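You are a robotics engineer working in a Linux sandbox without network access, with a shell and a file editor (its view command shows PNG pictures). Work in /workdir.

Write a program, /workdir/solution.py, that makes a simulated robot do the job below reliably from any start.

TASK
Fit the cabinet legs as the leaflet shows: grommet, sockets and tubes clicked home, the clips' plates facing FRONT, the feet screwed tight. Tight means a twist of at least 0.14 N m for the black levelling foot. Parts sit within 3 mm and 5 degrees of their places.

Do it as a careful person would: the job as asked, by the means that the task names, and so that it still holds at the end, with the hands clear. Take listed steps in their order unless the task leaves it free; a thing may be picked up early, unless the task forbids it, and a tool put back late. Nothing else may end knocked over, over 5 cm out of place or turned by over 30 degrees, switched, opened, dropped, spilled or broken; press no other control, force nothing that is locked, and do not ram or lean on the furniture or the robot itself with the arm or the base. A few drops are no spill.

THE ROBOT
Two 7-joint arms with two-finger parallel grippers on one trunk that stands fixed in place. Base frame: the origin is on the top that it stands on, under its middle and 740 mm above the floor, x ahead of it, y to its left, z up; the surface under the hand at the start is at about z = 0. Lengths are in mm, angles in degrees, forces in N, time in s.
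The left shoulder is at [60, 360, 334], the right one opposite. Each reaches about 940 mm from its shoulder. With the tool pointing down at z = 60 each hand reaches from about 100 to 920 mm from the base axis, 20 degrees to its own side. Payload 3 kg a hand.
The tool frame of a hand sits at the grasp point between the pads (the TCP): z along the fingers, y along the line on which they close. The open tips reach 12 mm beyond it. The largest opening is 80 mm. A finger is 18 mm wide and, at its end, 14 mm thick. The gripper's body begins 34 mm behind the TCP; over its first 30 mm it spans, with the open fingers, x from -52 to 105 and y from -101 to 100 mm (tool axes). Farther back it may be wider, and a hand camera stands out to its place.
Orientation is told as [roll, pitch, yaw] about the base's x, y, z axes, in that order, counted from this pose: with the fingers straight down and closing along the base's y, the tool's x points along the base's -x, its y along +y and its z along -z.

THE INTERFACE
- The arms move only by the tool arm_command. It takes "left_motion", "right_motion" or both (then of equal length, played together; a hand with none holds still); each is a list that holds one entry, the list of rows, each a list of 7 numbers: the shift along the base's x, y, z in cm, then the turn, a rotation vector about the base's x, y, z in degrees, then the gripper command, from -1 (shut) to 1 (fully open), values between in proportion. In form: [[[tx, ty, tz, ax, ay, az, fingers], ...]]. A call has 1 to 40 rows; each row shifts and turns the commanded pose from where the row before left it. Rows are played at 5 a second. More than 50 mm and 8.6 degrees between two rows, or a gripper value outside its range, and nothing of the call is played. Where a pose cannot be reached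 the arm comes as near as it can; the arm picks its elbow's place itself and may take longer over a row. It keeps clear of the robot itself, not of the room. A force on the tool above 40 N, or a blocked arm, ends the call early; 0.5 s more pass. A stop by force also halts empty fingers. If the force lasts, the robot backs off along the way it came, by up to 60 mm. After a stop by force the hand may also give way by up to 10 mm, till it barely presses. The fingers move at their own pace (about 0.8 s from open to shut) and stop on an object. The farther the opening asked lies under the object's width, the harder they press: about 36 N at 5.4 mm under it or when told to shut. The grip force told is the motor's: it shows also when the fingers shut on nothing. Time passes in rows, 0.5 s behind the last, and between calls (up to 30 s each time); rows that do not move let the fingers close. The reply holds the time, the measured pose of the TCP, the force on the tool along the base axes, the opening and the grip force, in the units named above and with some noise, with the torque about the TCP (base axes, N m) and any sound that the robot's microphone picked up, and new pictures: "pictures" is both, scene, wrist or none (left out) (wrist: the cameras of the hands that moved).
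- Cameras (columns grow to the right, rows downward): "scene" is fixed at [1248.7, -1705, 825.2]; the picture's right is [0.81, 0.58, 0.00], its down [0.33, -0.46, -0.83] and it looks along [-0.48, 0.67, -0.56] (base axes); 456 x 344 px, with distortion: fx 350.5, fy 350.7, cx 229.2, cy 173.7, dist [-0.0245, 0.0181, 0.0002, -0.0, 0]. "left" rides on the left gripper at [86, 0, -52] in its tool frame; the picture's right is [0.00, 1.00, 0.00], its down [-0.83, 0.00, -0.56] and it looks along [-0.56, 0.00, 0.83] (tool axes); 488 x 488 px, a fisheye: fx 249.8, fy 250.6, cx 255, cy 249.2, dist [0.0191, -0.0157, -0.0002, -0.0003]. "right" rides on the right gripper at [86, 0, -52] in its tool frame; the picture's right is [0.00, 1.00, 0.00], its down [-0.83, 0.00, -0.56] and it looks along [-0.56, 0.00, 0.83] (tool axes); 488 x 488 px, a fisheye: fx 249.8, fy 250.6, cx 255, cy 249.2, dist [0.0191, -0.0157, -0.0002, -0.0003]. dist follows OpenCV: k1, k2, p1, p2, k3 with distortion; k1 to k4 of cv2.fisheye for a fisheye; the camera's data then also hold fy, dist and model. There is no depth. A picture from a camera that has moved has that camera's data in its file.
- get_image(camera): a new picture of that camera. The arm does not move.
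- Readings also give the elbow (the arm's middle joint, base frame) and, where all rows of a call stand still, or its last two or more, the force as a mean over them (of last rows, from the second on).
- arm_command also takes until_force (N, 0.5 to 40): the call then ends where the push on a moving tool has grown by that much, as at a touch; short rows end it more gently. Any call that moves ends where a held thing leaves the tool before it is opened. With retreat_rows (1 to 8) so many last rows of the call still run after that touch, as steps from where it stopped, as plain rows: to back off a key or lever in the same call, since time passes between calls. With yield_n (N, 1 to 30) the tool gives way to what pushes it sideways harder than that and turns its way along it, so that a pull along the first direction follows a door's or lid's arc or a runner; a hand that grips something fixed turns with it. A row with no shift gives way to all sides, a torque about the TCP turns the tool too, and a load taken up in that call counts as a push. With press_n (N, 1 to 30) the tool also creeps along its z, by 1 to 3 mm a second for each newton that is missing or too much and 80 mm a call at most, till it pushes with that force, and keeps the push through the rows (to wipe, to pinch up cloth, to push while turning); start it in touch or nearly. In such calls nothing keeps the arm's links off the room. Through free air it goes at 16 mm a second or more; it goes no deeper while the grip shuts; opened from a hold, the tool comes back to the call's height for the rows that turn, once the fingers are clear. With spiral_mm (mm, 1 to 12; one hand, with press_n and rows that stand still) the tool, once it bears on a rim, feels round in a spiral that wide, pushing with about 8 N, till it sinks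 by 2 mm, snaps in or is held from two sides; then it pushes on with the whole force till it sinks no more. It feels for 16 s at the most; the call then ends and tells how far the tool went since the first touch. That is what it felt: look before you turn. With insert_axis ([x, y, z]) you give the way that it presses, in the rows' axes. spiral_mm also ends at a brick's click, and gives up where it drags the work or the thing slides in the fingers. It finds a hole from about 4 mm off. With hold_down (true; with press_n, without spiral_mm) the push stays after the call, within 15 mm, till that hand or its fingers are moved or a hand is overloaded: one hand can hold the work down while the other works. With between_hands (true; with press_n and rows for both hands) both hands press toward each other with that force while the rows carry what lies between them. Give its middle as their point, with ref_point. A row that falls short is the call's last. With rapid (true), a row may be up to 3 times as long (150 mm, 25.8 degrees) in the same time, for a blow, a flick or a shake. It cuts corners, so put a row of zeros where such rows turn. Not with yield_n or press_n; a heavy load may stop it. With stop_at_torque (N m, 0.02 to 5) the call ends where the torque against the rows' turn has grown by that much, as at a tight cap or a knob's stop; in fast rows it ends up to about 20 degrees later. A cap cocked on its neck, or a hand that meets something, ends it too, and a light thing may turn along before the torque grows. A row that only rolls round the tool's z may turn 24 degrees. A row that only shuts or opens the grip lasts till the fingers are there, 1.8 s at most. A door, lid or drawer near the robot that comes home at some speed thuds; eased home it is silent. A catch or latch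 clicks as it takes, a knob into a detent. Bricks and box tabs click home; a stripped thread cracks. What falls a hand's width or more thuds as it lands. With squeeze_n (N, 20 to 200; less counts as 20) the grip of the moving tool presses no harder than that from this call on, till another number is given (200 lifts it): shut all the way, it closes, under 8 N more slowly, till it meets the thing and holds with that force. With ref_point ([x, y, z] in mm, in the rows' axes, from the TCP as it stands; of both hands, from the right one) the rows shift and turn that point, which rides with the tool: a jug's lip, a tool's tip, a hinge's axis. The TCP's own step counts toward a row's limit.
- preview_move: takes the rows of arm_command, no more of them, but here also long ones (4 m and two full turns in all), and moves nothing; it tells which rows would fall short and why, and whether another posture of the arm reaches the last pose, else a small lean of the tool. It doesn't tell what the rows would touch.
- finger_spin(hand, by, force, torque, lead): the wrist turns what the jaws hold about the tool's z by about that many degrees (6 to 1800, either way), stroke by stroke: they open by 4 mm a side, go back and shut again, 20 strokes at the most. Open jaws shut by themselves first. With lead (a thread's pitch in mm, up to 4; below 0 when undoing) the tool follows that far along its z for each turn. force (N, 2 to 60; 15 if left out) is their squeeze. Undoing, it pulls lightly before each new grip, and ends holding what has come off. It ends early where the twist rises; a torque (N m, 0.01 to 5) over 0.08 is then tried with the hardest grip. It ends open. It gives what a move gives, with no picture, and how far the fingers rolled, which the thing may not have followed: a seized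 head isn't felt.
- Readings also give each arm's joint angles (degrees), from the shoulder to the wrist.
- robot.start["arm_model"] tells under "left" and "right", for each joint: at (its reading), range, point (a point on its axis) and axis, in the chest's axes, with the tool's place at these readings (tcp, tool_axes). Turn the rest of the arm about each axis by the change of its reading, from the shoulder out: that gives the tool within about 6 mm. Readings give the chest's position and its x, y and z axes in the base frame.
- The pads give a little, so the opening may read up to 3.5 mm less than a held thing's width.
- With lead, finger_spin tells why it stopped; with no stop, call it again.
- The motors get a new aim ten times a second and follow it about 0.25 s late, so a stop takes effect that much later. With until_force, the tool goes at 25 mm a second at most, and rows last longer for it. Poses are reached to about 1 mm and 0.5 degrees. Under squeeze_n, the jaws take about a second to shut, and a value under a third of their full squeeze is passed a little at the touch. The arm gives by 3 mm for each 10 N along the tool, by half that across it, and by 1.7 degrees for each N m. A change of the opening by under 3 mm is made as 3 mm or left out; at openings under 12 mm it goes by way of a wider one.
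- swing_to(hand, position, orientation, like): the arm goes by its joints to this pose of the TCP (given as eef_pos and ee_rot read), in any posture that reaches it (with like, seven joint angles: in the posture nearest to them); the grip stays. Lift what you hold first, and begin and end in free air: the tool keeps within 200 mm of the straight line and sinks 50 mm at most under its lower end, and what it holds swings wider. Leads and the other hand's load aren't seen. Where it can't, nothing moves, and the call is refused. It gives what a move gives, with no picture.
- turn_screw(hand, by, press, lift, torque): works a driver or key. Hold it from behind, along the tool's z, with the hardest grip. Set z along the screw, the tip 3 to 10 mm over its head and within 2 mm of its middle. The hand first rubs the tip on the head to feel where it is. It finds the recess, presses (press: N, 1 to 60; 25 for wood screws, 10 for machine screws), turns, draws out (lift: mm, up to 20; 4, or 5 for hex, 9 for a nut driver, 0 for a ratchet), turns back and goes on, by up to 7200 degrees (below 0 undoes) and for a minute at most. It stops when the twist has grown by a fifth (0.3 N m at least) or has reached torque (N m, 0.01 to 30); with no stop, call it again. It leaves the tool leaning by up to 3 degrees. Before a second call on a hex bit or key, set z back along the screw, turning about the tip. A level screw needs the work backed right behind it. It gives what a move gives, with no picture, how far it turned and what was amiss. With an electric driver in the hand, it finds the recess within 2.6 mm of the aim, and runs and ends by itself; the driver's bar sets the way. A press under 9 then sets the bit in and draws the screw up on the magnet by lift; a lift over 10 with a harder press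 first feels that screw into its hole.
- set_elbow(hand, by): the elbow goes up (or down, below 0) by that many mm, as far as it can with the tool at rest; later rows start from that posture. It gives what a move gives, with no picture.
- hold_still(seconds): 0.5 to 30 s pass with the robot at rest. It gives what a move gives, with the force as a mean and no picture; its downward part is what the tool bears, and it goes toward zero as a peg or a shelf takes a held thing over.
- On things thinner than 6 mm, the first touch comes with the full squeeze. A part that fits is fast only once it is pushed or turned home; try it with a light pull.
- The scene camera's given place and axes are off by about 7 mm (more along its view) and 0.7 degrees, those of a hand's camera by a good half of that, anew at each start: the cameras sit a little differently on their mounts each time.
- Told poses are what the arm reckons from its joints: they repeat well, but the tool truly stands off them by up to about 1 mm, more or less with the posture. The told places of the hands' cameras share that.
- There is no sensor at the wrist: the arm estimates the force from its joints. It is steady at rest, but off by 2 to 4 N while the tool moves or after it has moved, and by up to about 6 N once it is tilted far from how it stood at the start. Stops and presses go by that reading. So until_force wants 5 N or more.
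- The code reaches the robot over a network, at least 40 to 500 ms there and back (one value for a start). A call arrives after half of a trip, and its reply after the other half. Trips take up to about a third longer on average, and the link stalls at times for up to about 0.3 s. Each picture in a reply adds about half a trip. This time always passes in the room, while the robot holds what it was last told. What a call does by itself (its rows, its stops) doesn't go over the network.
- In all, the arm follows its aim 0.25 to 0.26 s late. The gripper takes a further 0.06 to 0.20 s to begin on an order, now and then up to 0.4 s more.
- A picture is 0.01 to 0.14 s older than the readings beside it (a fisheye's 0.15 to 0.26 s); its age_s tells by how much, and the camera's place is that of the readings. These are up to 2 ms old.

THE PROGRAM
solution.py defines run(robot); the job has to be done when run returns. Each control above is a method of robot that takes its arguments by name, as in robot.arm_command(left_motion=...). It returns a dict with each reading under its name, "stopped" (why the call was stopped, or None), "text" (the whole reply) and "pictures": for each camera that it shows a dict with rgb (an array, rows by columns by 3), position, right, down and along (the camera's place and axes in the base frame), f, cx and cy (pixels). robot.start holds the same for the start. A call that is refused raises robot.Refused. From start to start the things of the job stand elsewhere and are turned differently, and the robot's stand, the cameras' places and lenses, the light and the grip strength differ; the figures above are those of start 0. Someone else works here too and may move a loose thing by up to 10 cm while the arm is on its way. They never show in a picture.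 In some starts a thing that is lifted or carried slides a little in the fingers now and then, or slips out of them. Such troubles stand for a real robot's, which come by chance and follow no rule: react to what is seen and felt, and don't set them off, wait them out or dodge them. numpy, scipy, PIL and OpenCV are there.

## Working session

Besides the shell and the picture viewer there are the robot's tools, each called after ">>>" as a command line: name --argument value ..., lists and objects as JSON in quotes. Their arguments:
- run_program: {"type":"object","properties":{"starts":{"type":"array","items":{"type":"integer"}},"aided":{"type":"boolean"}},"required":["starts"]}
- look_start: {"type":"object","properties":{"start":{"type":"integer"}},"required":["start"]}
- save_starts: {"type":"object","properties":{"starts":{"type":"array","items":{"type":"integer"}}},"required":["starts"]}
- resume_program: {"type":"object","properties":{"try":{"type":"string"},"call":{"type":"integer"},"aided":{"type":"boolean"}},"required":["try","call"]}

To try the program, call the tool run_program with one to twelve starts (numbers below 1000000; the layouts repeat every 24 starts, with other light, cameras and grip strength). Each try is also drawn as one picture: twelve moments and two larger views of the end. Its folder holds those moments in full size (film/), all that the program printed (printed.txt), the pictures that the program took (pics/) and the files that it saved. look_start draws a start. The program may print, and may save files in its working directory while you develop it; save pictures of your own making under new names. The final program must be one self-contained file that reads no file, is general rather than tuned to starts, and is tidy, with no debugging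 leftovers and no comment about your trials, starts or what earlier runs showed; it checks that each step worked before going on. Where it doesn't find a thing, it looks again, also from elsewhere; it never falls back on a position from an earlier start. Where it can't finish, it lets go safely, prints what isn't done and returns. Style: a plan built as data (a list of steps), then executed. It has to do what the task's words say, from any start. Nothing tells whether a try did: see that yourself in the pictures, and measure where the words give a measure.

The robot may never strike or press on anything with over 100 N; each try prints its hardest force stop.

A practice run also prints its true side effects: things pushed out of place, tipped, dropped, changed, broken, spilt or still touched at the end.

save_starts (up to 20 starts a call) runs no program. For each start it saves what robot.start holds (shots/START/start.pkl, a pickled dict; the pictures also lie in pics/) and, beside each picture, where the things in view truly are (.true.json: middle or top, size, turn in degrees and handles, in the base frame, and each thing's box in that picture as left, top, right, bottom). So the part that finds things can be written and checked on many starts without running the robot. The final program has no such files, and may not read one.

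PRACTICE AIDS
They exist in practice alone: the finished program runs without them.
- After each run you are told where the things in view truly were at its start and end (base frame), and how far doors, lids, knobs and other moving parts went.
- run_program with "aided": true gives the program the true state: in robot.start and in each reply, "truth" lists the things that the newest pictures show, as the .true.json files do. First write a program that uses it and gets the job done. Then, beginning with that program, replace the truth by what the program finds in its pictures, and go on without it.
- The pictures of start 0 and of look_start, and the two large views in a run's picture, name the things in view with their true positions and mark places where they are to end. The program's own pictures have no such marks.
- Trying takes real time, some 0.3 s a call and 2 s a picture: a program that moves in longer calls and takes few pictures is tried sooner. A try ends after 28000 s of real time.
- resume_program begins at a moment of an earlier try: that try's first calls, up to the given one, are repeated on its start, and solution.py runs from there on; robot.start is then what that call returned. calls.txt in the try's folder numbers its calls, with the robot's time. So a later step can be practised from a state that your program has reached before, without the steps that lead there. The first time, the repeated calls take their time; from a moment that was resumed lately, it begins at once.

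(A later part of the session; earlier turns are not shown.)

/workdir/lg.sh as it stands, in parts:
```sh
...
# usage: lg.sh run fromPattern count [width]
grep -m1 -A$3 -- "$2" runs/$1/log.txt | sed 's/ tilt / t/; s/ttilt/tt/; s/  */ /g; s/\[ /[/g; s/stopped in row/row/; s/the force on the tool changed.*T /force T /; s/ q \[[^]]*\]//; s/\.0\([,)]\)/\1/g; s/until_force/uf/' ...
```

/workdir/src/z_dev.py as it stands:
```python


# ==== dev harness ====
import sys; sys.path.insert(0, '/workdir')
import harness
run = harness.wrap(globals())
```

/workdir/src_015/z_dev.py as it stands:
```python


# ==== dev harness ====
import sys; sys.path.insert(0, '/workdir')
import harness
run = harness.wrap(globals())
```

```bash
cd /workdir && cat > ov.sh <<'EOF'
#!/bin/bash
# usage: ov.sh run pattern count [filter]
grep -v '^  #' runs/$1/log.txt | grep -m1 -A$3 -- "$2" | grep "${4:-.}" | sed 's/  */ /g; s/\[ /[/g; s/ttilt/tt/; s/ tilt / t/; s/ moved .*//; s/\.0\b//g' | cut -c1-130
EOF
chmod +x ov.sh; ./ov.sh 018_start21 'STEP click_in tube left front' 110 'GRASP\|INSPECT\|SETBACK\|STEP\|evid\|REFUS'
```

```text
STEP click_in tube left front at call 237
GRASP left [447. 354.7 27.8 -12.2 5. 0. ] open 58 release 90 grip 32 merit -56.8
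 evid 0.38 4 tube [459.7 353.2 27.6] t90.2 sup 0.62 ERR [-0.3 -0.8 0.6] tt 90
INSPECT tube [459.7 353.2 26.8] t90 sup 0.56 ERR [-0.3 -0.8 -0.2] tt 90 heading -12
GRASP left [448. 355.7 27.8 -11.9 5. 0. ] open 58 release 90 grip 32 merit -56.8
 evid -0.35 1 tube [460.2 353.7 26.8] t90 sup 0.56 ERR [0.2 -0.3 -0.2] tt 90
SETBACK a tube is the other way round
 evid 0 4 tube [390.8 343. 26.8] t90 sup 0.59 ERR [0.8 -0. -0.2] tt 90
 evid 0 4 tube [459.2 353.1 26.8] t90 sup 0.57 ERR [-0.8 -0.9 -0.2] tt 90
STEP click_in tube left front at call 264
GRASP left [433.7 358.2 27.8 -11.2 15. 0. ] open 46 release 90 grip 18 merit -56.6
 evid 0.29 4 tube [459.9 353.3 27.6] t90.1 sup 0.62 ERR [-0.1 -0.7 0.6] tt 90
INSPECT tube [459.9 353.3 26.8] t90 sup 0.57 ERR [-0.1 -0.7 -0.2] tt 90 heading -12
GRASP left [434.5 358.8 27.8 -12.1 15. 0. ] open 58 release 90 grip 18 merit -56.7
 evid -0.11 1 tube [460.4 353.8 26.8] t90 sup 0.57 ERR [0.4 -0.2 -0.2] tt 90
GRASP left [392.5 376.9 27.8 87.1 35. -0. ] open 58 release 0 grip 78 merit -17
 evid 0.63 3 tube [388.9 343. 27. ] t89.8 sup 0.68 ERR [-1.1 -0. -0. ] tt 90
INSPECT tube [388.9 343. 26.8] t90 sup 0.59 ERR [-1.1 -0. -0.2] tt 90 heading 86
GRASP left [391.1 376.9 27.8 86.3 35. 0. ] open 58 release 0 grip 78 merit -17
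 evid 0 1 tube [389.4 342.7 26.8] t90 sup 0.59 ERR [-0.6 -0.3 -0.2] tt 90
GRASP left [500.6 60. 105. -139.2 0. 0. ] open 58 release None grip 78 merit 16
 evid 0.7 1 tube [501.2 60. 70.9] t0 sup 1.00 ERR [0.2 -0. -0.1] tt 0
STEP click_in tube left rear at call 343
GRASP left [489.5 136.4 45.8 18.7 0. 0. ] open 58 release 90 grip 32 merit -44
 evid 0.87 4 tube [497.4 149.1 45. ] t89.4 sup 0.71 ERR [-0.6 0.1 -0. ] tt 90
INSPECT tube [497.4 149.1 44.8] t90 sup 1.00 ERR [-0.6 0.1 -0.2] tt 90 heading 18
GRASP left [486. 145.3 45.8 18.2 0. 0. ] open 58 release 90 grip 32 merit -44.1
 evid 0.48 1 tube [498.2 149. 44.7] t90 sup 1.00 ERR [0.2 0. -0.3] tt 90
GRASP left [489.1 135.5 45.8 18.7 0. 0. ] open 58 release 90 grip 32 merit -44
 evid 0.75 4 tube [499.9 139.8 45. ] t89.7 sup 0.72 ERR [-0.1 -0.2 0. ] tt 90
INSPECT tube [499.9 139.8 44.8] t90 sup 1.00 ERR [-0.1 -0.2 -0.2] tt 90 heading 19
GRASP left [488.6 135.9 45.8 18.9 0. 0. ] open 58 release 90 grip 32 merit -44
 evid 0.48 1 tube [500.9 139.9 44.7] t90 sup 1.00 ERR [0.9 -0.1 -0.3] tt 90
GRASP left [488.9 136.4 45.8 18.4 0. 0. ] open 58 release 90 grip 32 merit -44
 evid 0.89 3 tube [499.8 140.5 45.2] t89.9 sup 0.74 ERR [-0.2 -0.5 0.2] tt 90
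INSPECT tube [499.8 140.5 44.8] t90 sup 1.00 ERR [-0.2 -0.5 -0.2] tt 90 heading 18
GRASP left [488.4 136.7 45.8 18.4 0. 0. ] open 58 release 90 grip 32 merit -44
 evid 0.4 1 tube [500.8 140.8 44.7] t90 sup 1.00 ERR [0.8 -0.2 -0.3] tt 90
GRASP left [489.4 136.2 45.8 18.8 0. 0. ] open 58 release 90 grip 32 merit -44
 evid 0.88 4 tube [500.4 140.1 45.1] t89.6 sup 0.71 ERR [0.4 0.1 0.1] tt 90
INSPECT tube [500.4 140.1 44.8] t90 sup 1.00 ERR [0.4 0.1 -0.2] tt 90 heading 19
GRASP left [489. 136.3 45.8 18.7 0. 0. ] open 58 release 90 grip 32 merit -44
 evid 0.48 1 tube [501.3 140.3 44.7] t90 sup 1.00 ERR [1.3 0.3 -0.3] tt 90
GRASP left [489.6 136.5 45.8 18.3 0. 0. ] open 58 release 90 grip 32 merit -44
 evid 0.85 3 tube [500.6 140.1 45.3] t89.9 sup 0.70 ERR [-0.4 0.1 0.3] tt 90
INSPECT tube [500.6 140.1 44.8] t90 sup 1.00 ERR [-0.4 0.1 -0.2] tt 90 heading 18
GRASP left [489.2 136.3 45.8 18.4 0. 0. ] open 58 release 90 grip 32 merit -44
 evid 0.44 1 tube [501.6 140.2 44.7] t90 sup 1.00 ERR [0.6 0.2 -0.3] tt 90
GRASP left [488.1 136.8 45.8 18.3 0. 0. ] open 58 release 90 grip 32 merit -44
 evid 0.84 3 tube [498.6 140.9 45.1] t89.9 sup 0.73 ERR [-0.4 -0.1 0.1] tt 90
INSPECT tube [498.6 140.9 44.8] t90 sup 1.00 ERR [-0.4 -0.1 -0.2] tt 90 heading 19
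GRASP left [487.3 137.1 45.8 18.6 0. 0. ] open 58 release 90 grip 32 merit -44
 evid 0.48 1 tube [499.5 141. 44.7] t90 sup 1.00 ERR [0.5 0. -0.3] tt 90
SETBACK no tube comes to hand
 evid 0 4 tube [500.8 140.8 44.8] t90 sup 0.62 ERR [-0.2 -0.2 -0.2] tt 90
STEP click_in tube left rear at call 509
GRASP left [489.5 137. 45.8 18.5 0. 0. ] open 58 release 90 grip 32 merit -44
 evid 0.97 3 tube [500.5 140.6 45.1] t89.9 sup 0.73 ERR [-0.5 -0.4 0.1] tt 90
INSPECT tube [500.5 140.6 44.8] t90 sup 0.62 ERR [-0.5 -0.4 -0.2] tt 90 heading 18
GRASP left [489.1 136.8 45.8 18.5 0. 0. ] open 58 release 90 grip 32 merit -44
```

```bash
cd /workdir && for s in 7 9 11 13 17 20 23; do echo; echo == $s; grep 'STEP face\|STEP tighten.*front\|^PLATE' runs/018_start$s/log.txt | sed 's/clip \[.*sup/sup/; s/ERR.*tyaw/tyaw/; s/ at call.*//; s/STEP //; s/\.0$//' | awk '/^PLATE/{printf "%s@%d(%s) ", $2,$4%1000,$NF; next}{printf "\n%s %s: ", $1,$3}'; done; echo; grep -h REFUSED runs/018*/log.txt | cut -c1-300 | sort | uniq -c
```

```text
== 7

face_front left: 3.0@0(3) 
face_front right: 1.2@0(1) 1.3@0(1) 2.6@0(2) 2.6@0(2) 
tighten right: 1.5@80(1) 0.2@82(0) -1.7@84(-2) -1.9@84(-2) 
tighten left: 1.5@80(1) 0.5@82(0) -1.8@84(-2) -2.1@84(-2) 
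== 9

face_front left: 2.7@0(3) 
face_front right: 4.1@0(4) 4.2@0(5) 3.2@0(4) 3.4@0(3) 
tighten right: 1.3@80(2) 0.5@82(2) -1.6@84(0) -1.4@84(-1) 
tighten left: -0.8@80(-1) -2.1@82(-2) -4.0@84(-4) -4.3@84(-4) -4.6@84(-5) -0.2@84(0) 
== 11

face_front left: 3.5@0(3) 
face_front right: 1.4@0(1) 1.4@0(1) 2.6@0(3) 2.8@0(3) 
tighten right: 1.5@80(2) 0.4@82(0) -1.6@84(-2) -2.0@84(-2) 
tighten left: 2.1@80(2) 1.0@82(1) -1.4@84(-1) -1.5@84(-1) 
== 13

face_front left: 1.9@0(2) 1.9@0(2) 2.6@0(2) 3.0@0(3) 
face_front right: 2.6@0(3) 
tighten right: 2.1@80(2) 0.6@82(1) 0.3@82(0) 
tighten left: 1.9@80(2) 0.2@82(0) -0.1@82(0) 
== 17

face_front left: 3.1@0(3) 
face_front right: 2.9@0(3) 
tighten right: 7.5@80(8) 6.7@82(7) 4.4@84(5) 4.5@84(5) 3.9@84(4) 0.9@84(1) -2.7@84(-2) 0.1@84(0) 
tighten left: 3.1@80(3) 2.2@82(2) 0.3@84(0) -0.0@84(0) 
== 20

face_front left: 1.7@0(2) 1.8@0(2) 2.9@0(3) 2.9@0(3) 
face_front right: 3.5@0(4) 
tighten right: 2.1@80(2) 0.8@82(1) -1.2@84(-1) -1.5@84(-2) 
tighten left: 1.3@80(1) 0.7@82(1) -1.0@83(-1) -1.3@83(-1) 
== 23

face_front left: 3.4@0(4) 
face_front right: 5.3@0(6) 5.3@0(6) 3.3@0(4) 3.7@0(4) 
tighten right: 2.2@80(2) 1.7@82(2) -0.2@84(0) -0.4@84(0) 
tighten left: 2.0@80(2) 0.8@82(1) -1.2@84(-1) -1.4@84(-1) 
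```

```bash
cd /workdir; ls; wc -l src/*.py; cat build.sh lg.sh ov.sh
```

```text
__pycache__
build.sh
cam.py
dev.py
harness.py
lay.py
lg.sh
log.sh
mkstate.py
mont.py
off.py
ov.sh
pics
resume.json
runs
shots
sol.py
solution.py
src
src_015
start0
t_c2.py
t_cal.py
t_col.py
t_cv.py
t_d2.py
t_d3.py
t_dims.py
t_e.py
t_edge.py
t_g.py
t_h.py
t_hold.py
t_mz.py
t_plan.py
t_prof.py
t_prof2.py
t_search.py
truth.py
v
   14 src/a_head.py
  229 src/b_shapes.py
  146 src/c_view.py
  217 src/d_bench.py
  250 src/e_arm.py
  164 src/f_scene.py
  554 src/g_job.py
    6 src/z_dev.py
 1580 total
#!/bin/bash
cd /workdir; cat src/[a-y]_*.py > sol.py
if [ "$1" = dev ]; then cat sol.py src/z_dev.py > solution.py; fi
if [ "$1" = final ]; then cp sol.py solution.py; fi
python3 -c "import sol"
#!/bin/bash
# usage: lg.sh run fromPattern count [width]
grep -m1 -A$3 -- "$2" runs/$1/log.txt | sed 's/ tilt / t/; s/ttilt/tt/; s/  */ /g; s/\[ /[/g; s/stopped in row/row/; s/the force on the tool changed.*T /force T /; s/ q \[[^]]*\]//; s/\.0\([,)]\)/\1/g; s/until_force/uf/' | cut -c1-${4:-190}
#!/bin/bash
# usage: ov.sh run pattern count [filter]
grep -v '^  #' runs/$1/log.txt | grep -m1 -A$3 -- "$2" | grep "${4:-.}" | sed 's/  */ /g; s/\[ /[/g; s/ttilt/tt/; s/ tilt / t/; s/ moved .*//; s/\.0\b//g' | cut -c1-130
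```

```bash
cd /workdir; cat src/g_job.py
```

```text
# ---------------------------------------------------------------------------- taking parts

@dataclass
class Grasp:
    """A way to take a thing, and the tilt in which it is then set down (None: it goes to its place)."""
    hand: Hand
    thing: Thing
    stance: np.ndarray
    width: float
    merit: float = 0.0
    opening: float = 80.0
    release: float | None = None

    @property
    def held(self):
        return Thing(self.thing.shape, inverse(tool_pose(self.stance)) @ self.thing.pose)


class Handling(Scene):
    """Gets parts into a hand, the right way up."""

    def refind(self, thing, views, reach, freedom, also=()):
        """Fits a thing anew in the views, within reach of where it was."""
        others = [other for other in self.things if other.shape is not thing.shape or not overlap(other, thing)]
        others += also
        return refine(best_offset(thing, views, square_grid(reach, 1.0), others), views, freedom, others)

    def lose(self, thing):
        self.loose.remove(thing)
        raise Lost(f"a {thing.shape.name} is not where it was", thing.shape, thing.middle)

    def inspect(self, thing):
        """Looks closely at a thing that does not stand: at both its ends and from its sides."""
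        hand, heading = self.nearest_hand(thing.middle), bearing(thing.pose[:3, 2])
        outward = turn(heading)[:, 0] * (thing.shape.height / 2 + 10)
        for distance, pitch, aside in ((120, -20, 0), (150, -30, 30), (150, -30, -30)):
            views = self.views_from(hand, [
                viewpoint(thing.middle + end * outward, distance + 40 * (end == 0),
                          hand.nearest_yaw(thing.middle, heading + yaw + aside), pitch)
                for end, yaw in ((-1, 0), (0, 90), (1, 180), (0, 270))])
            if len(views) < 2:
                continue
            seen = self.refind(thing, views, 14, (3, 3, 3, 8, 8, 8))
            seen = self.refind(seen, views, 2, (3, 3, 3, 8, 8, 8))
            if seen.support < SEEN:
                self.lose(thing)
            evidence = open_end_evidence(seen, views, self.things) if thing.shape is TUBE else 1.0
            thing.pose = rested(seen if evidence >= 0 else flipped(seen), self.panel).pose
            if abs(evidence) > 0.25:
                return

    def measure_hold(self, hand, view):
        """Fits the part in the fingers anew, in case it sits off or has slid."""
        expected, axes = hand.carried(), view.tool[:3, :3]
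        spin = 3 if expected.shape is CLIP else 0
        seen = refine(expected, [view], (2, 0.5, 0.4, 0.1, 0.15, spin), axes=axes, windows=(6, 4, 3, 2, 2, 1.5))
        shifts = square_grid(12, 1.0)[:, (0, 2, 1)] @ axes.T
        starts = [best_offset(Thing(expected.shape, view.tool @ pose(rotation=turn(0, lean)) @ hand.held.pose),
                              [view], shifts) for lean in range(-24, 25, 4)]
        slid = max((refine(start, [view], (3, 0.5, 3, 0.1, 4, spin), axes=axes)
                    for start in sorted(starts, key=lambda start: -start.support)[:4] + [seen]),
                   key=lambda thing: thing.support)
        if slid.support > seen.support + 0.08:
            seen = slid
        if seen.support > 0.25:
            hand.held = Thing(seen.shape, inverse(view.tool) @ seen.pose, seen.support)

    def grasps(self, hand, thing):
        """All the ways in which a hand might close on a thing."""
        tilt, grips = tilt_of(thing.pose), FITS[thing.shape].grips
        centre, width = apply(thing.pose, grips[0][0] * UP), grips[0][1]
        if thing.shape is CLIP:
            heading = bearing(thing.pose[:3, 0])
            for yaw in (0, 180, -20, 20, 160, 200):
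                yield Grasp(hand, thing, stance_at(centre, heading + yaw), width, -abs(wrap(2 * yaw)) / 20)
            for yaw in (-90, 90):
                yield Grasp(hand, thing, stance_at(centre + 6.1 * thing.pose[:3, 0], heading + yaw), 57.7, -1)
        elif tilt < 10:
            for yaw in hand.yaws(centre):
                yield Grasp(hand, thing, stance_at(centre, yaw), width)
        else:
            yaws = bearing(thing.pose[:3, 2]) + np.arange(0, 360, 180 if tilt < 170 else 30)
            for (grip, width), yaw, pitch in itertools.product(grips, yaws, range(-30, 61, 5)):
                centre = apply(thing.pose, min(grip, thing.shape.height - 6) * UP)
                centre[2] = max(centre[2] + 1, ground(self.panel, centre) + 18)
                yield Grasp(hand, thing, stance_at(centre, yaw, pitch), width)

    def placings(self, hand, held, place):
        """The stances in which a hand has a part, held like this, home in a place."""
        target = seated(hand.panel, held.shape, place).pose
        if held.shape is CLIP:
            target = target @ pose(rotation=turn(PLATE_LEAD))
        stance = hand.equivalent(stance_of(target @ inverse(held.pose), 0))
        spins = (0,) if held.shape is CLIP else hand.yaws(target[:3, 3]) - stance[3]
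        stances = [stance_of(target @ pose(rotation=turn(spin)) @ inverse(held.pose), stance[3] + spin)
                   for spin in spins]
        return [stance for stance in stances if hand.strain(stance) < np.inf]

    def way_on(self, grasp, place):
        """The trouble of going on from a grasp, and the tilt in which to set the part down, if at all."""
        held, tilt = grasp.held, tilt_of(grasp.thing.pose)
        lean, fit = abs(lean_of(held.pose)), FITS[held.shape]
        high = inverse(held.pose)[2, 3] > fit.grips[0][0] - 10
        if high and lean < (18 if held.shape is FOOT else 10):
            stances = self.placings(grasp.hand, held, place)
            if stances:
                return min(map(grasp.hand.strain, stances)) + lean / 2, None
        ways = [(np.inf, None)]
        for release in fit.releases:
            stance = resting_stance(held, (0, 0, 0), 0, release)
            clearance = apply(tool_pose(stance), BODY_POINTS)[:, 2].min()
            if release < tilt + 10 and abs(stance[4]) < 79 and clearance > -12:
                stays_fallen = release > max(0, tilt - 20)
                ways.append((15 + 10 * (tilt > 10) + release / 5 + 15 * stays_fallen
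                             + max(0, 10 - clearance) / 2 + abs(stance[4]) / 20, release))
        return min(ways, key=lambda way: way[0])

    def best_grasp(self, things, place):
        """The grasp with the most room and the least trouble."""
        options = []
        for thing, hand in itertools.product(things, self.hands):
            obstacles, skin = self.obstacles(but=thing), thing.skin
            across = abs(apply(inverse(self.panel), thing.middle)[1])
            for grasp in self.grasps(hand, thing):
                grasp.stance = hand.equivalent(grasp.stance)
                strain = hand.strain(grasp.stance)
                if strain == np.inf or self.room(grasp.stance, grasp.width + 4, skin) < 1:
                    continue
                trouble, grasp.release = self.way_on(grasp, place)
                if trouble < np.inf:
                    room, grasp.opening = max((min(self.column_room(grasp.stance, gap, obstacles), cap), gap)
                                              for gap, cap in ((min(80, grasp.width + 22), 16), (grasp.width + 10, 7)))
                    grasp.merit += (room - 8 * max(0, 5 - room) - strain - trouble
                                    - across / 60 - 2 * (hand is not self.busy))
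                    options.append(grasp)
        if not options:
            raise Setback(f"no {things[0].shape.name} is within reach")
        return max(options, key=lambda grasp: grasp.merit)

    def pick(self, grasp):
        """Looks at the thing once more from just above it, closes on it and checks the grip."""
        hand, thing, planned = grasp.hand, grasp.thing, grasp.held.pose
        turning = 5 if thing.shape is CLIP or tilt_of(thing.pose) > 10 else 0
        self.travel(hand, raised(grasp.stance, thing.skin[:, 2].max() + 36 - grasp.stance[2]))
        hand.open(grasp.opening)
        views = [hand.look()]
        seen = self.refind(thing, views, 6, (3, 3, 0.2, 0, 0, turning))
        if seen.support < SEEN:
            self.lose(thing)
        thing.pose = seen.pose
        if thing.shape is TUBE and open_end_evidence(thing, views, self.things) < -0.3:
            thing.pose = flipped(thing).pose
            raise Setback("a tube is the other way round")
        stance = stance_of(thing.pose @ inverse(planned), grasp.stance[3])
        hand.glide(raised(stance, hand.stance[2] - stance[2] - 8))
        if hand.feel_down(stance) and hand.stance[2] > stance[2] + 3:
            self.lose(thing)
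        hand.shut()
        if abs(hand.gap - grasp.width) > 3.5:
            self.lose(thing)
        self.loose.remove(thing)
        hold = inverse(hand.tool) @ thing.pose
        hold[1, 3] = planned[1, 3]
        hand.held = Thing(thing.shape, hold)
        hand.glide(raised(hand.stance, 14), 6)

    def set_down(self, hand, tilt):
        """Puts the part in the hand on a free spot of the panel, where both hands can take it."""
        obstacles, options = self.obstacles(), []
        for x, y in itertools.product((-20, 20, 60, 100), (-80, -40, 0, 40, 80)):
            spot = apply(hand.panel, (x, y, 0))
            for yaw in hand.yaws(spot):
                stance = resting_stance(hand.held, spot, yaw, tilt)
                if hand.strain(stance) < np.inf:
                    free = -hand.carried(stance).depth(obstacles).max()
                    room = min(self.column_room(stance, 80, obstacles), free - 15, 25)
                    crosswise = abs(np.sin(np.radians(yaw))) * (tilt > 0)
                    options.append((room - 2 * hand.strain(stance) - np.hypot(x - 20, y) / 30 - 10 * crosswise,
                                    spot, stance))
        if not options:
            raise Setback(f"there is nowhere to set the {hand.held.shape.name} down")
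        _, spot, stance = max(options, key=lambda option: option[0])
        self.travel(hand, raised(stance, 30))
        self.measure_hold(hand, hand.look())
        stance = resting_stance(hand.held, spot, stance[3], tilt)
        lowest = raised(stance, max(-4, 2 - self.room(stance, 80, np.empty((0, 3)))))
        hand.glide(raised(lowest, 16))
        hand.feel_down(lowest, 5)
        thing = rested(hand.carried(), self.panel)
        hand.open(hand.gap + 20)
        hand.glide(raised(hand.stance, thing.skin[:, 2].max() + 30 - hand.stance[2]), 12)
        if tilt in thing.shape.usual_tilts:
            self.loose.append(thing)
        else:
            self.seek(thing.shape, thing.middle)

    def put_aside(self, hand):
        """Sets the part in the hand down in whichever way takes the least pitch."""
        lean = abs(lean_of(hand.held.pose))
        self.set_down(hand, min(FITS[hand.held.shape].releases, key=lambda tilt: abs(lean - tilt)))

    def fetch(self, shape, place):
        """Gets a part of this shape, upright, into a hand that can take it to the place."""
        hand = self.busy
        for _ in range(6):
            if hand.held:
                return hand
            if not any(thing.shape is shape for thing in self.loose):
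                self.seek(shape)
            things = [thing for thing in self.loose if thing.shape is shape]
            if not things:
                raise Setback(f"no {shape.name} is to be seen")
            grasp = self.best_grasp(things, place)
            if tilt_of(grasp.thing.pose) > 10:
                self.inspect(grasp.thing)
                grasp = self.best_grasp([grasp.thing], place)
            hand = grasp.hand
            self.pick(grasp)
            if grasp.release is not None:
                self.set_down(hand, grasp.release)
        raise Setback(f"no {shape.name} comes to hand")


# ---------------------------------------------------------------------------- fitting parts

# A leg turns in its hole once the twist on its foot is more than friction holds. Pressing the foot
# down raises that twist, and a clip's plate is set this far ahead, to be drawn square at the last.
PLATE_LEAD = 3.0


class Job(Handling):
    """The steps of the plan. Each may be called again after a setback."""

    def __init__(self, robot):
        super().__init__(robot)
        self.thread_start, self.turned, self.press = {}, {}, 25.0

    def find_panel(self):
        for hand in self.hands:
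            self.locate_panel(hand)

    def find_parts(self):
        for side in ("left", "right"):
            self.survey(apply(self.panel, AREAS[side]))
        for shape in STOCK:
            self.seek(shape)

    def click_in(self, shape, place):
        hand = self.fetch(shape, place)
        self.enter(hand, place)
        for force in (22, 27, 30):
            if not hand.clicked:
                hand.stay(12, press_n=force)
        hand.ease()
        if not hand.clicked:
            raise Setback(f"the {shape.name} does not click")
        self.let_go(hand, shape, place)

    def slip_on(self, shape, place):
        if (shape, place) not in self.fitted:
            hand = self.fetch(shape, place)
            self.enter(hand, place)
            self.let_go(hand, shape, place)

    def face_front(self, shape, place):
        """Turns the leg by its tube till the clip's plate faces the front."""
        hand, clip = self.busy, self.fitted[shape, place]
        grip = apply(seated(hand.panel, TUBE, place).pose, FITS[TUBE].grips[0][0] * UP)
        for _ in range(4):
            stance = stance_at(grip, hand.nearest_yaw(grip, 180 + bearing(clip.pose[:3, 0])))
            self.travel(hand, raised(stance, 40))
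            hand.open(56)
            if abs(self.plate_facing(hand, place, reach=20) - PLATE_LEAD) < 0.8:
                return
            hand.glide(stance, 10)
            hand.shut()
            self.turn_leg(hand, place, PLATE_LEAD)
            hand.open(56)
        raise Setback("the clip's plate does not stay facing the front")

    def start_thread(self, shape, place):
        hand = self.fetch(shape, place)
        self.enter(hand, place)
        start = hand.carried().pose[:3, 3]
        expected = seated(hand.panel, shape, place).pose[2, 3] + THREAD_PITCH * THREAD_TURN / 360
        if abs(start[2] - expected) > 4:
            raise Setback("the foot does not meet its thread")
        self.thread_start[place], self.turned[place] = np.array([*start[:2], expected]), 0.0
        self.fitted[shape, place] = Thing(shape, pose(self.thread_start[place]))
        hand.open(66)

    def run_down(self, shape, place):
        """Screws the foot nearly home under a light press, and looks that it has gone down."""
        hand = self.busy
        while self.turned[place] < THREAD_TURN - 75:
            stroke = min(205, THREAD_TURN - 70 - self.turned[place])
            self.regrip(hand, place, hand.easy_yaw(self.thread_start[place]) + stroke / 2)
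            self.screw(hand, place, stroke, 7)
        hand.open(66)
        hand.glide(raised(hand.stance, 25))
        foot = self.fitted[shape, place]
        behind = (self.sight_in_place(foot, [hand.look()]).pose - foot.pose)[2, 3]
        if behind > 4:
            self.turned[place] -= min(self.turned[place], (behind - 1.5) / THREAD_PITCH * 360)
            raise Setback("the foot has not followed its thread")

    def tighten(self, shape, place):
        hand = self.busy
        if (CLIP, place) in self.fitted:
            self.tighten_by_eye(hand, place)
        else:
            self.tighten_by_feel(hand, place)
        self.let_go(hand, shape, place)

    def clear_hands(self):
        for hand in sorted(self.hands, key=lambda hand: hand is not self.busy):
            self.park(hand)

    def enter(self, hand, place):
        """Lines the part in the hand up with its place by eye, and starts it there."""
        shape, obstacles = hand.held.shape, self.obstacles()
        fit = FITS[shape]
        over, stances = fit.entry - fit.seat, self.placings(hand, hand.held, place)
        if not stances:
            raise Setback(f"the {shape.name} cannot be brought to its place as it is held")
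        stance = min(stances, key=lambda s: hand.strain(s) + abs(s[3] - hand.stance[3]) / 90
                     - min(10, self.room(raised(s, over), hand.gap, obstacles)))
        target = hand.carried(stance).pose
        self.travel(hand, raised(stance, over + 50))
        view = hand.look()
        self.measure_hold(hand, view)
        base = seated(hand.panel, fit.base, place) if fit.base else hole_at(hand.panel, place)
        wobble = 1.5 if fit.base is TUBE else 0
        seen = self.refind(base, [view], 3, (2, 2, 0.2, wobble, wobble, 0), [hand.carried()])
        if seen.support > 0.3:
            target = shifted(target, apply(seen.pose - base.pose, base.shape.height * UP) * (1, 1, 0))
        home = stance_of(target @ inverse(hand.held.pose), stance[3])
        if shape is not CLIP:
            home = stance_of(target @ pose(rotation=turn(stance[3] - home[3])) @ inverse(hand.held.pose), stance[3])
        hand.glide(raised(home, over + 8), 15)
        hand.glide(raised(home, over + 5))
        hand.clicked = False
        lowest = raised(home, -1)
        lowest[2] = max(lowest[2], PANEL_TOP + fit.entry - 30.5)
        for radius in (3, 5, None):
            if not hand.feel_down(lowest) or hand.stance[2] < home[2] + over - 4:
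                return
            if radius:
                hand.stay(2, press_n=9, spiral_mm=radius, insert_axis=[0, 0, -1])
                if hand.clicked:
                    return
                hand.ease()
        raise Setback(f"the {shape.name} does not go in")

    def sight_in_place(self, thing, views, turns=(0,)):
        """Fits a part that is in or on its place, however high it sits there."""
        others = [other for other in self.things if other.shape is not thing.shape or not overlap(other, thing)]
        offsets = (square_grid(2, 1.0)[:, None] + np.arange(-2, 22)[:, None] * UP).reshape(-1, 3)
        rough = max((best_offset(Thing(thing.shape, thing.pose @ pose(rotation=turn(yaw))), views, offsets, others)
                     for yaw in turns), key=lambda rough: rough.support)
        return refine(rough, views, (1.5, 1.5, 3, 1, 1, 5 * (thing.shape is CLIP)), others)

    def look_round_place(self, hand, shape, place):
        home = seated(hand.panel, shape, place)
        views = self.views_around(hand, home.middle, 180)
        return self.sight_in_place(home, views, range(0, 360, 8) if shape is CLIP else (0,))

    def let_go(self, hand, shape, place):
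        """Leaves the part in its place, and looks that it sits there."""
        def is_home(seen):
            return seen.support > SEEN and apart(seen.middle, home.middle) < 4 and seen.middle[2] < home.middle[2] + 2.5

        hand.open(hand.gap + 14)
        home = self.fitted[shape, place] = seated(hand.panel, shape, place)
        top = max(home.skin[:, 2].max(), PANEL_TOP + FITS[shape].entry)
        hand.glide(raised(hand.stance, top + 40 - hand.stance[2]), 12)
        if not is_home(self.sight_in_place(home, [hand.look()], range(-12, 13, 4) if shape is CLIP else (0,))):
            seen = self.look_round_place(hand, shape, place)
            if not is_home(seen):
                if shape is FOOT:
                    raise Setback("the foot is not home")
                del self.fitted[shape, place]
                raise Lost(f"the {shape.name} does not sit in its place", shape, home.middle)
            if shape is CLIP:
                home.pose = seen.pose

    def plate_facing(self, hand, place, reach=0):
        """How far the clip's plate is turned from the front, as the hand's camera sees it."""
        clip, views = self.fitted[CLIP, place], [hand.look()]
        if reach:
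            seen = self.sight_in_place(clip, views, range(-reach, reach + 1, 3))
        else:
            seen = refine(clip, views, (1.5, 1.5, 1, 0, 0, 5), self.things, windows=(6, 4, 3, 2, 2, 1.5))
        if seen.support < 0.3:
            raise Setback("the clip's plate is not to be seen")
        clip.pose = seen.pose
        return wrap(bearing(seen.pose[:3, 0]) - bearing(hand.panel[:3, 0]))

    def turn_leg(self, hand, place, facing):
        """Turns the leg that the hand grips, without pressing, till its clip's plate faces this way."""
        for _ in range(5):
            error = facing - self.plate_facing(hand, place, reach=9)
            by = hand.nearest_yaw(hand.stance[:3], hand.stance[3], error) - hand.stance[3]
            if abs(by) < 0.5:
                return
            clip = self.fitted[CLIP, place]
            clip.pose = clip.pose @ pose(rotation=turn(hand.roll(by)))

    def regrip(self, hand, place, yaw):
        """Opens on the foot, turns back to a yaw and takes the foot again."""
        grip, width = FITS[FOOT].grips[0]
        stance = stance_at(self.fitted[FOOT, place].pose[:3, 3] + (grip - 1) * UP, yaw)
        hand.open(width + 12)
        if abs(hand.stance[4]) > 3 or hand.stance[2] > stance[2] + 10:
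            hand.glide(stance_at(stance[:3] + (hand.stance[2] - stance[2]) * UP, hand.stance[3]))
        hand.roll(yaw - hand.stance[3])
        hand.glide(stance, 12)
        hand.shut()
        if abs(hand.gap - width) > 3.5:
            raise Setback("the fingers do not close on the foot")

    def screw(self, hand, place, by, press):
        """Turns the foot clockwise under a press; gives how far it went."""
        went = -hand.roll(-by, press_n=press)
        self.turned[place] += went
        sunk = min(self.turned[place], THREAD_TURN) / 360 * THREAD_PITCH
        self.fitted[FOOT, place].pose = pose(self.thread_start[place] - sunk * UP)
        return went

    def tighten_by_feel(self, hand, place):
        """Screws on till the twist, taken as a mean over some steps, has risen well past the mark."""
        twists = []
        for _ in range(3):
            self.regrip(hand, place, hand.easy_yaw(self.thread_start[place]) + 100)
            hand.stay(4, press_n=self.press)
            for _ in range(28):
                self.screw(hand, place, 7, self.press)
                twists.append((self.turned[place], hand.twist))
                free = [twist for turned, twist in twists if turned < THREAD_TURN - 10] or [0.0]
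                loaded = [twist for turned, twist in twists if turned > THREAD_TURN + 4][-12:]
                if len(loaded) >= 8 and np.mean(loaded) - np.mean(free) > 1.25 * TIGHT:
                    hand.ease()
                    return
                if len(loaded) == 12:
                    self.press = 30.0
            hand.ease()
        raise Setback("the foot does not come tight")

    def tighten_by_eye(self, hand, place):
        """Screws on in small steps, under the same press, till the leg begins to turn along."""
        centre = self.thread_start[place]
        self.regrip(hand, place, hand.nearest_yaw(centre, 180, 70))
        hand.stay(4, press_n=self.press)
        if self.turned[place] < THREAD_TURN - 2:
            self.screw(hand, place, THREAD_TURN + 1 - self.turned[place], self.press)
        first = facing = self.plate_facing(hand, place, reach=45)
        while True:
            if hand.stance[3] < hand.nearest_yaw(centre, 180, -70):
                raise Setback("the foot is not tight yet")
            went = self.screw(hand, place, 2 if self.turned[place] < THREAD_TURN + 18 else 4, self.press)
            before, facing = facing, self.plate_facing(hand, place)
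            if before - facing > max(0.9, went / 2) and first - facing > 1.5:
                break
        hand.ease()
        if abs(self.plate_facing(hand, place, reach=9)) > 2.5:
            self.regrip(hand, place, hand.stance[3])
            self.turn_leg(hand, place, 0)

    def recover(self, setback, shape=None, place=None):
        """Backs off after a setback, and finds out how things stand."""
        hand = self.busy
        if not hand.held:
            hand.open(max(hand.gap + 14, 66))
        hand.glide(raised(hand.stance, 30), 6)
        if isinstance(setback, OutOfReach):
            self.untwist(hand)
        if hand.held:
            self.put_aside(hand)
            return
        if (shape, place) in self.fitted or shape is None:
            return
        where = setback.where if isinstance(setback, Lost) else hand.stance[:3]
        if self.missing()[shape] and apart(where, hole_at(self.panel, place).middle) < 25:
            seen = self.look_round_place(hand, shape, place)
            if seen.support > 0.45 and shape is CLIP and seen.middle[2] < seated(self.panel, CLIP, place).middle[2] + 8:
                self.fitted[shape, place] = seen
                return
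            if seen.support > 0.45:
                self.loose.append(seen)
                return
        self.survey(np.array([*where[:2], PANEL_TOP]), 150, 240, fallen=True)
        for missing in STOCK:
            self.seek(missing)

    def give_up(self):
        """Puts down what a hand still holds, and takes the hands away."""
        hand = self.busy
        with contextlib.suppress(Setback):
            if hand.held:
                hand.glide(raised(hand.stance, 30), 6)
                self.put_aside(hand)
        with contextlib.suppress(Setback):
            hand.open(80)
            hand.glide(raised(hand.stance, 40), 10)
            self.clear_hands()


# ---------------------------------------------------------------------------- the plan

ATTEMPTS = 7
PLAN = [
    (Job.find_panel,),
    (Job.find_parts,),
    (Job.click_in, GROMMET, "middle"),
    *[(Job.click_in, SOCKET, place) for place in ("left front", "left rear", "right front", "right rear")],
    *[(Job.click_in, TUBE, place) for place in ("right rear", "right front", "left front", "left rear")],
    *[(action, CLIP, place) for place in ("left front", "right front") for action in (Job.slip_on, Job.face_front)],
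    *[(action, FOOT, place) for place in ("right rear", "left rear", "right front", "left front")
      for action in (Job.start_thread, Job.run_down, Job.tighten)],
    (Job.clear_hands,),
]


def describe(step):
    action, *arguments = step
    return ", ".join([action.__name__.replace("_", " "), *(getattr(item, "name", item) for item in arguments)])


def carry_out(job, step):
    """Tries a step, putting things right between the attempts; says whether it worked."""
    action, *arguments = step
    setback = None
    for _ in range(ATTEMPTS):
        try:
            if setback:
                job.recover(setback, *arguments)
            action(job, *arguments)
            return True
        except Setback as trouble:
            print(f"{describe(step)}: {trouble}")
            setback = trouble
    return False


def run(robot):
    job = Job(robot)
    for index, step in enumerate(PLAN):
        if not carry_out(job, step):
            job.give_up()
            print("Not done:", "; ".join(map(describe, PLAN[index:])))
            return
    print("All four legs are fitted.")
```

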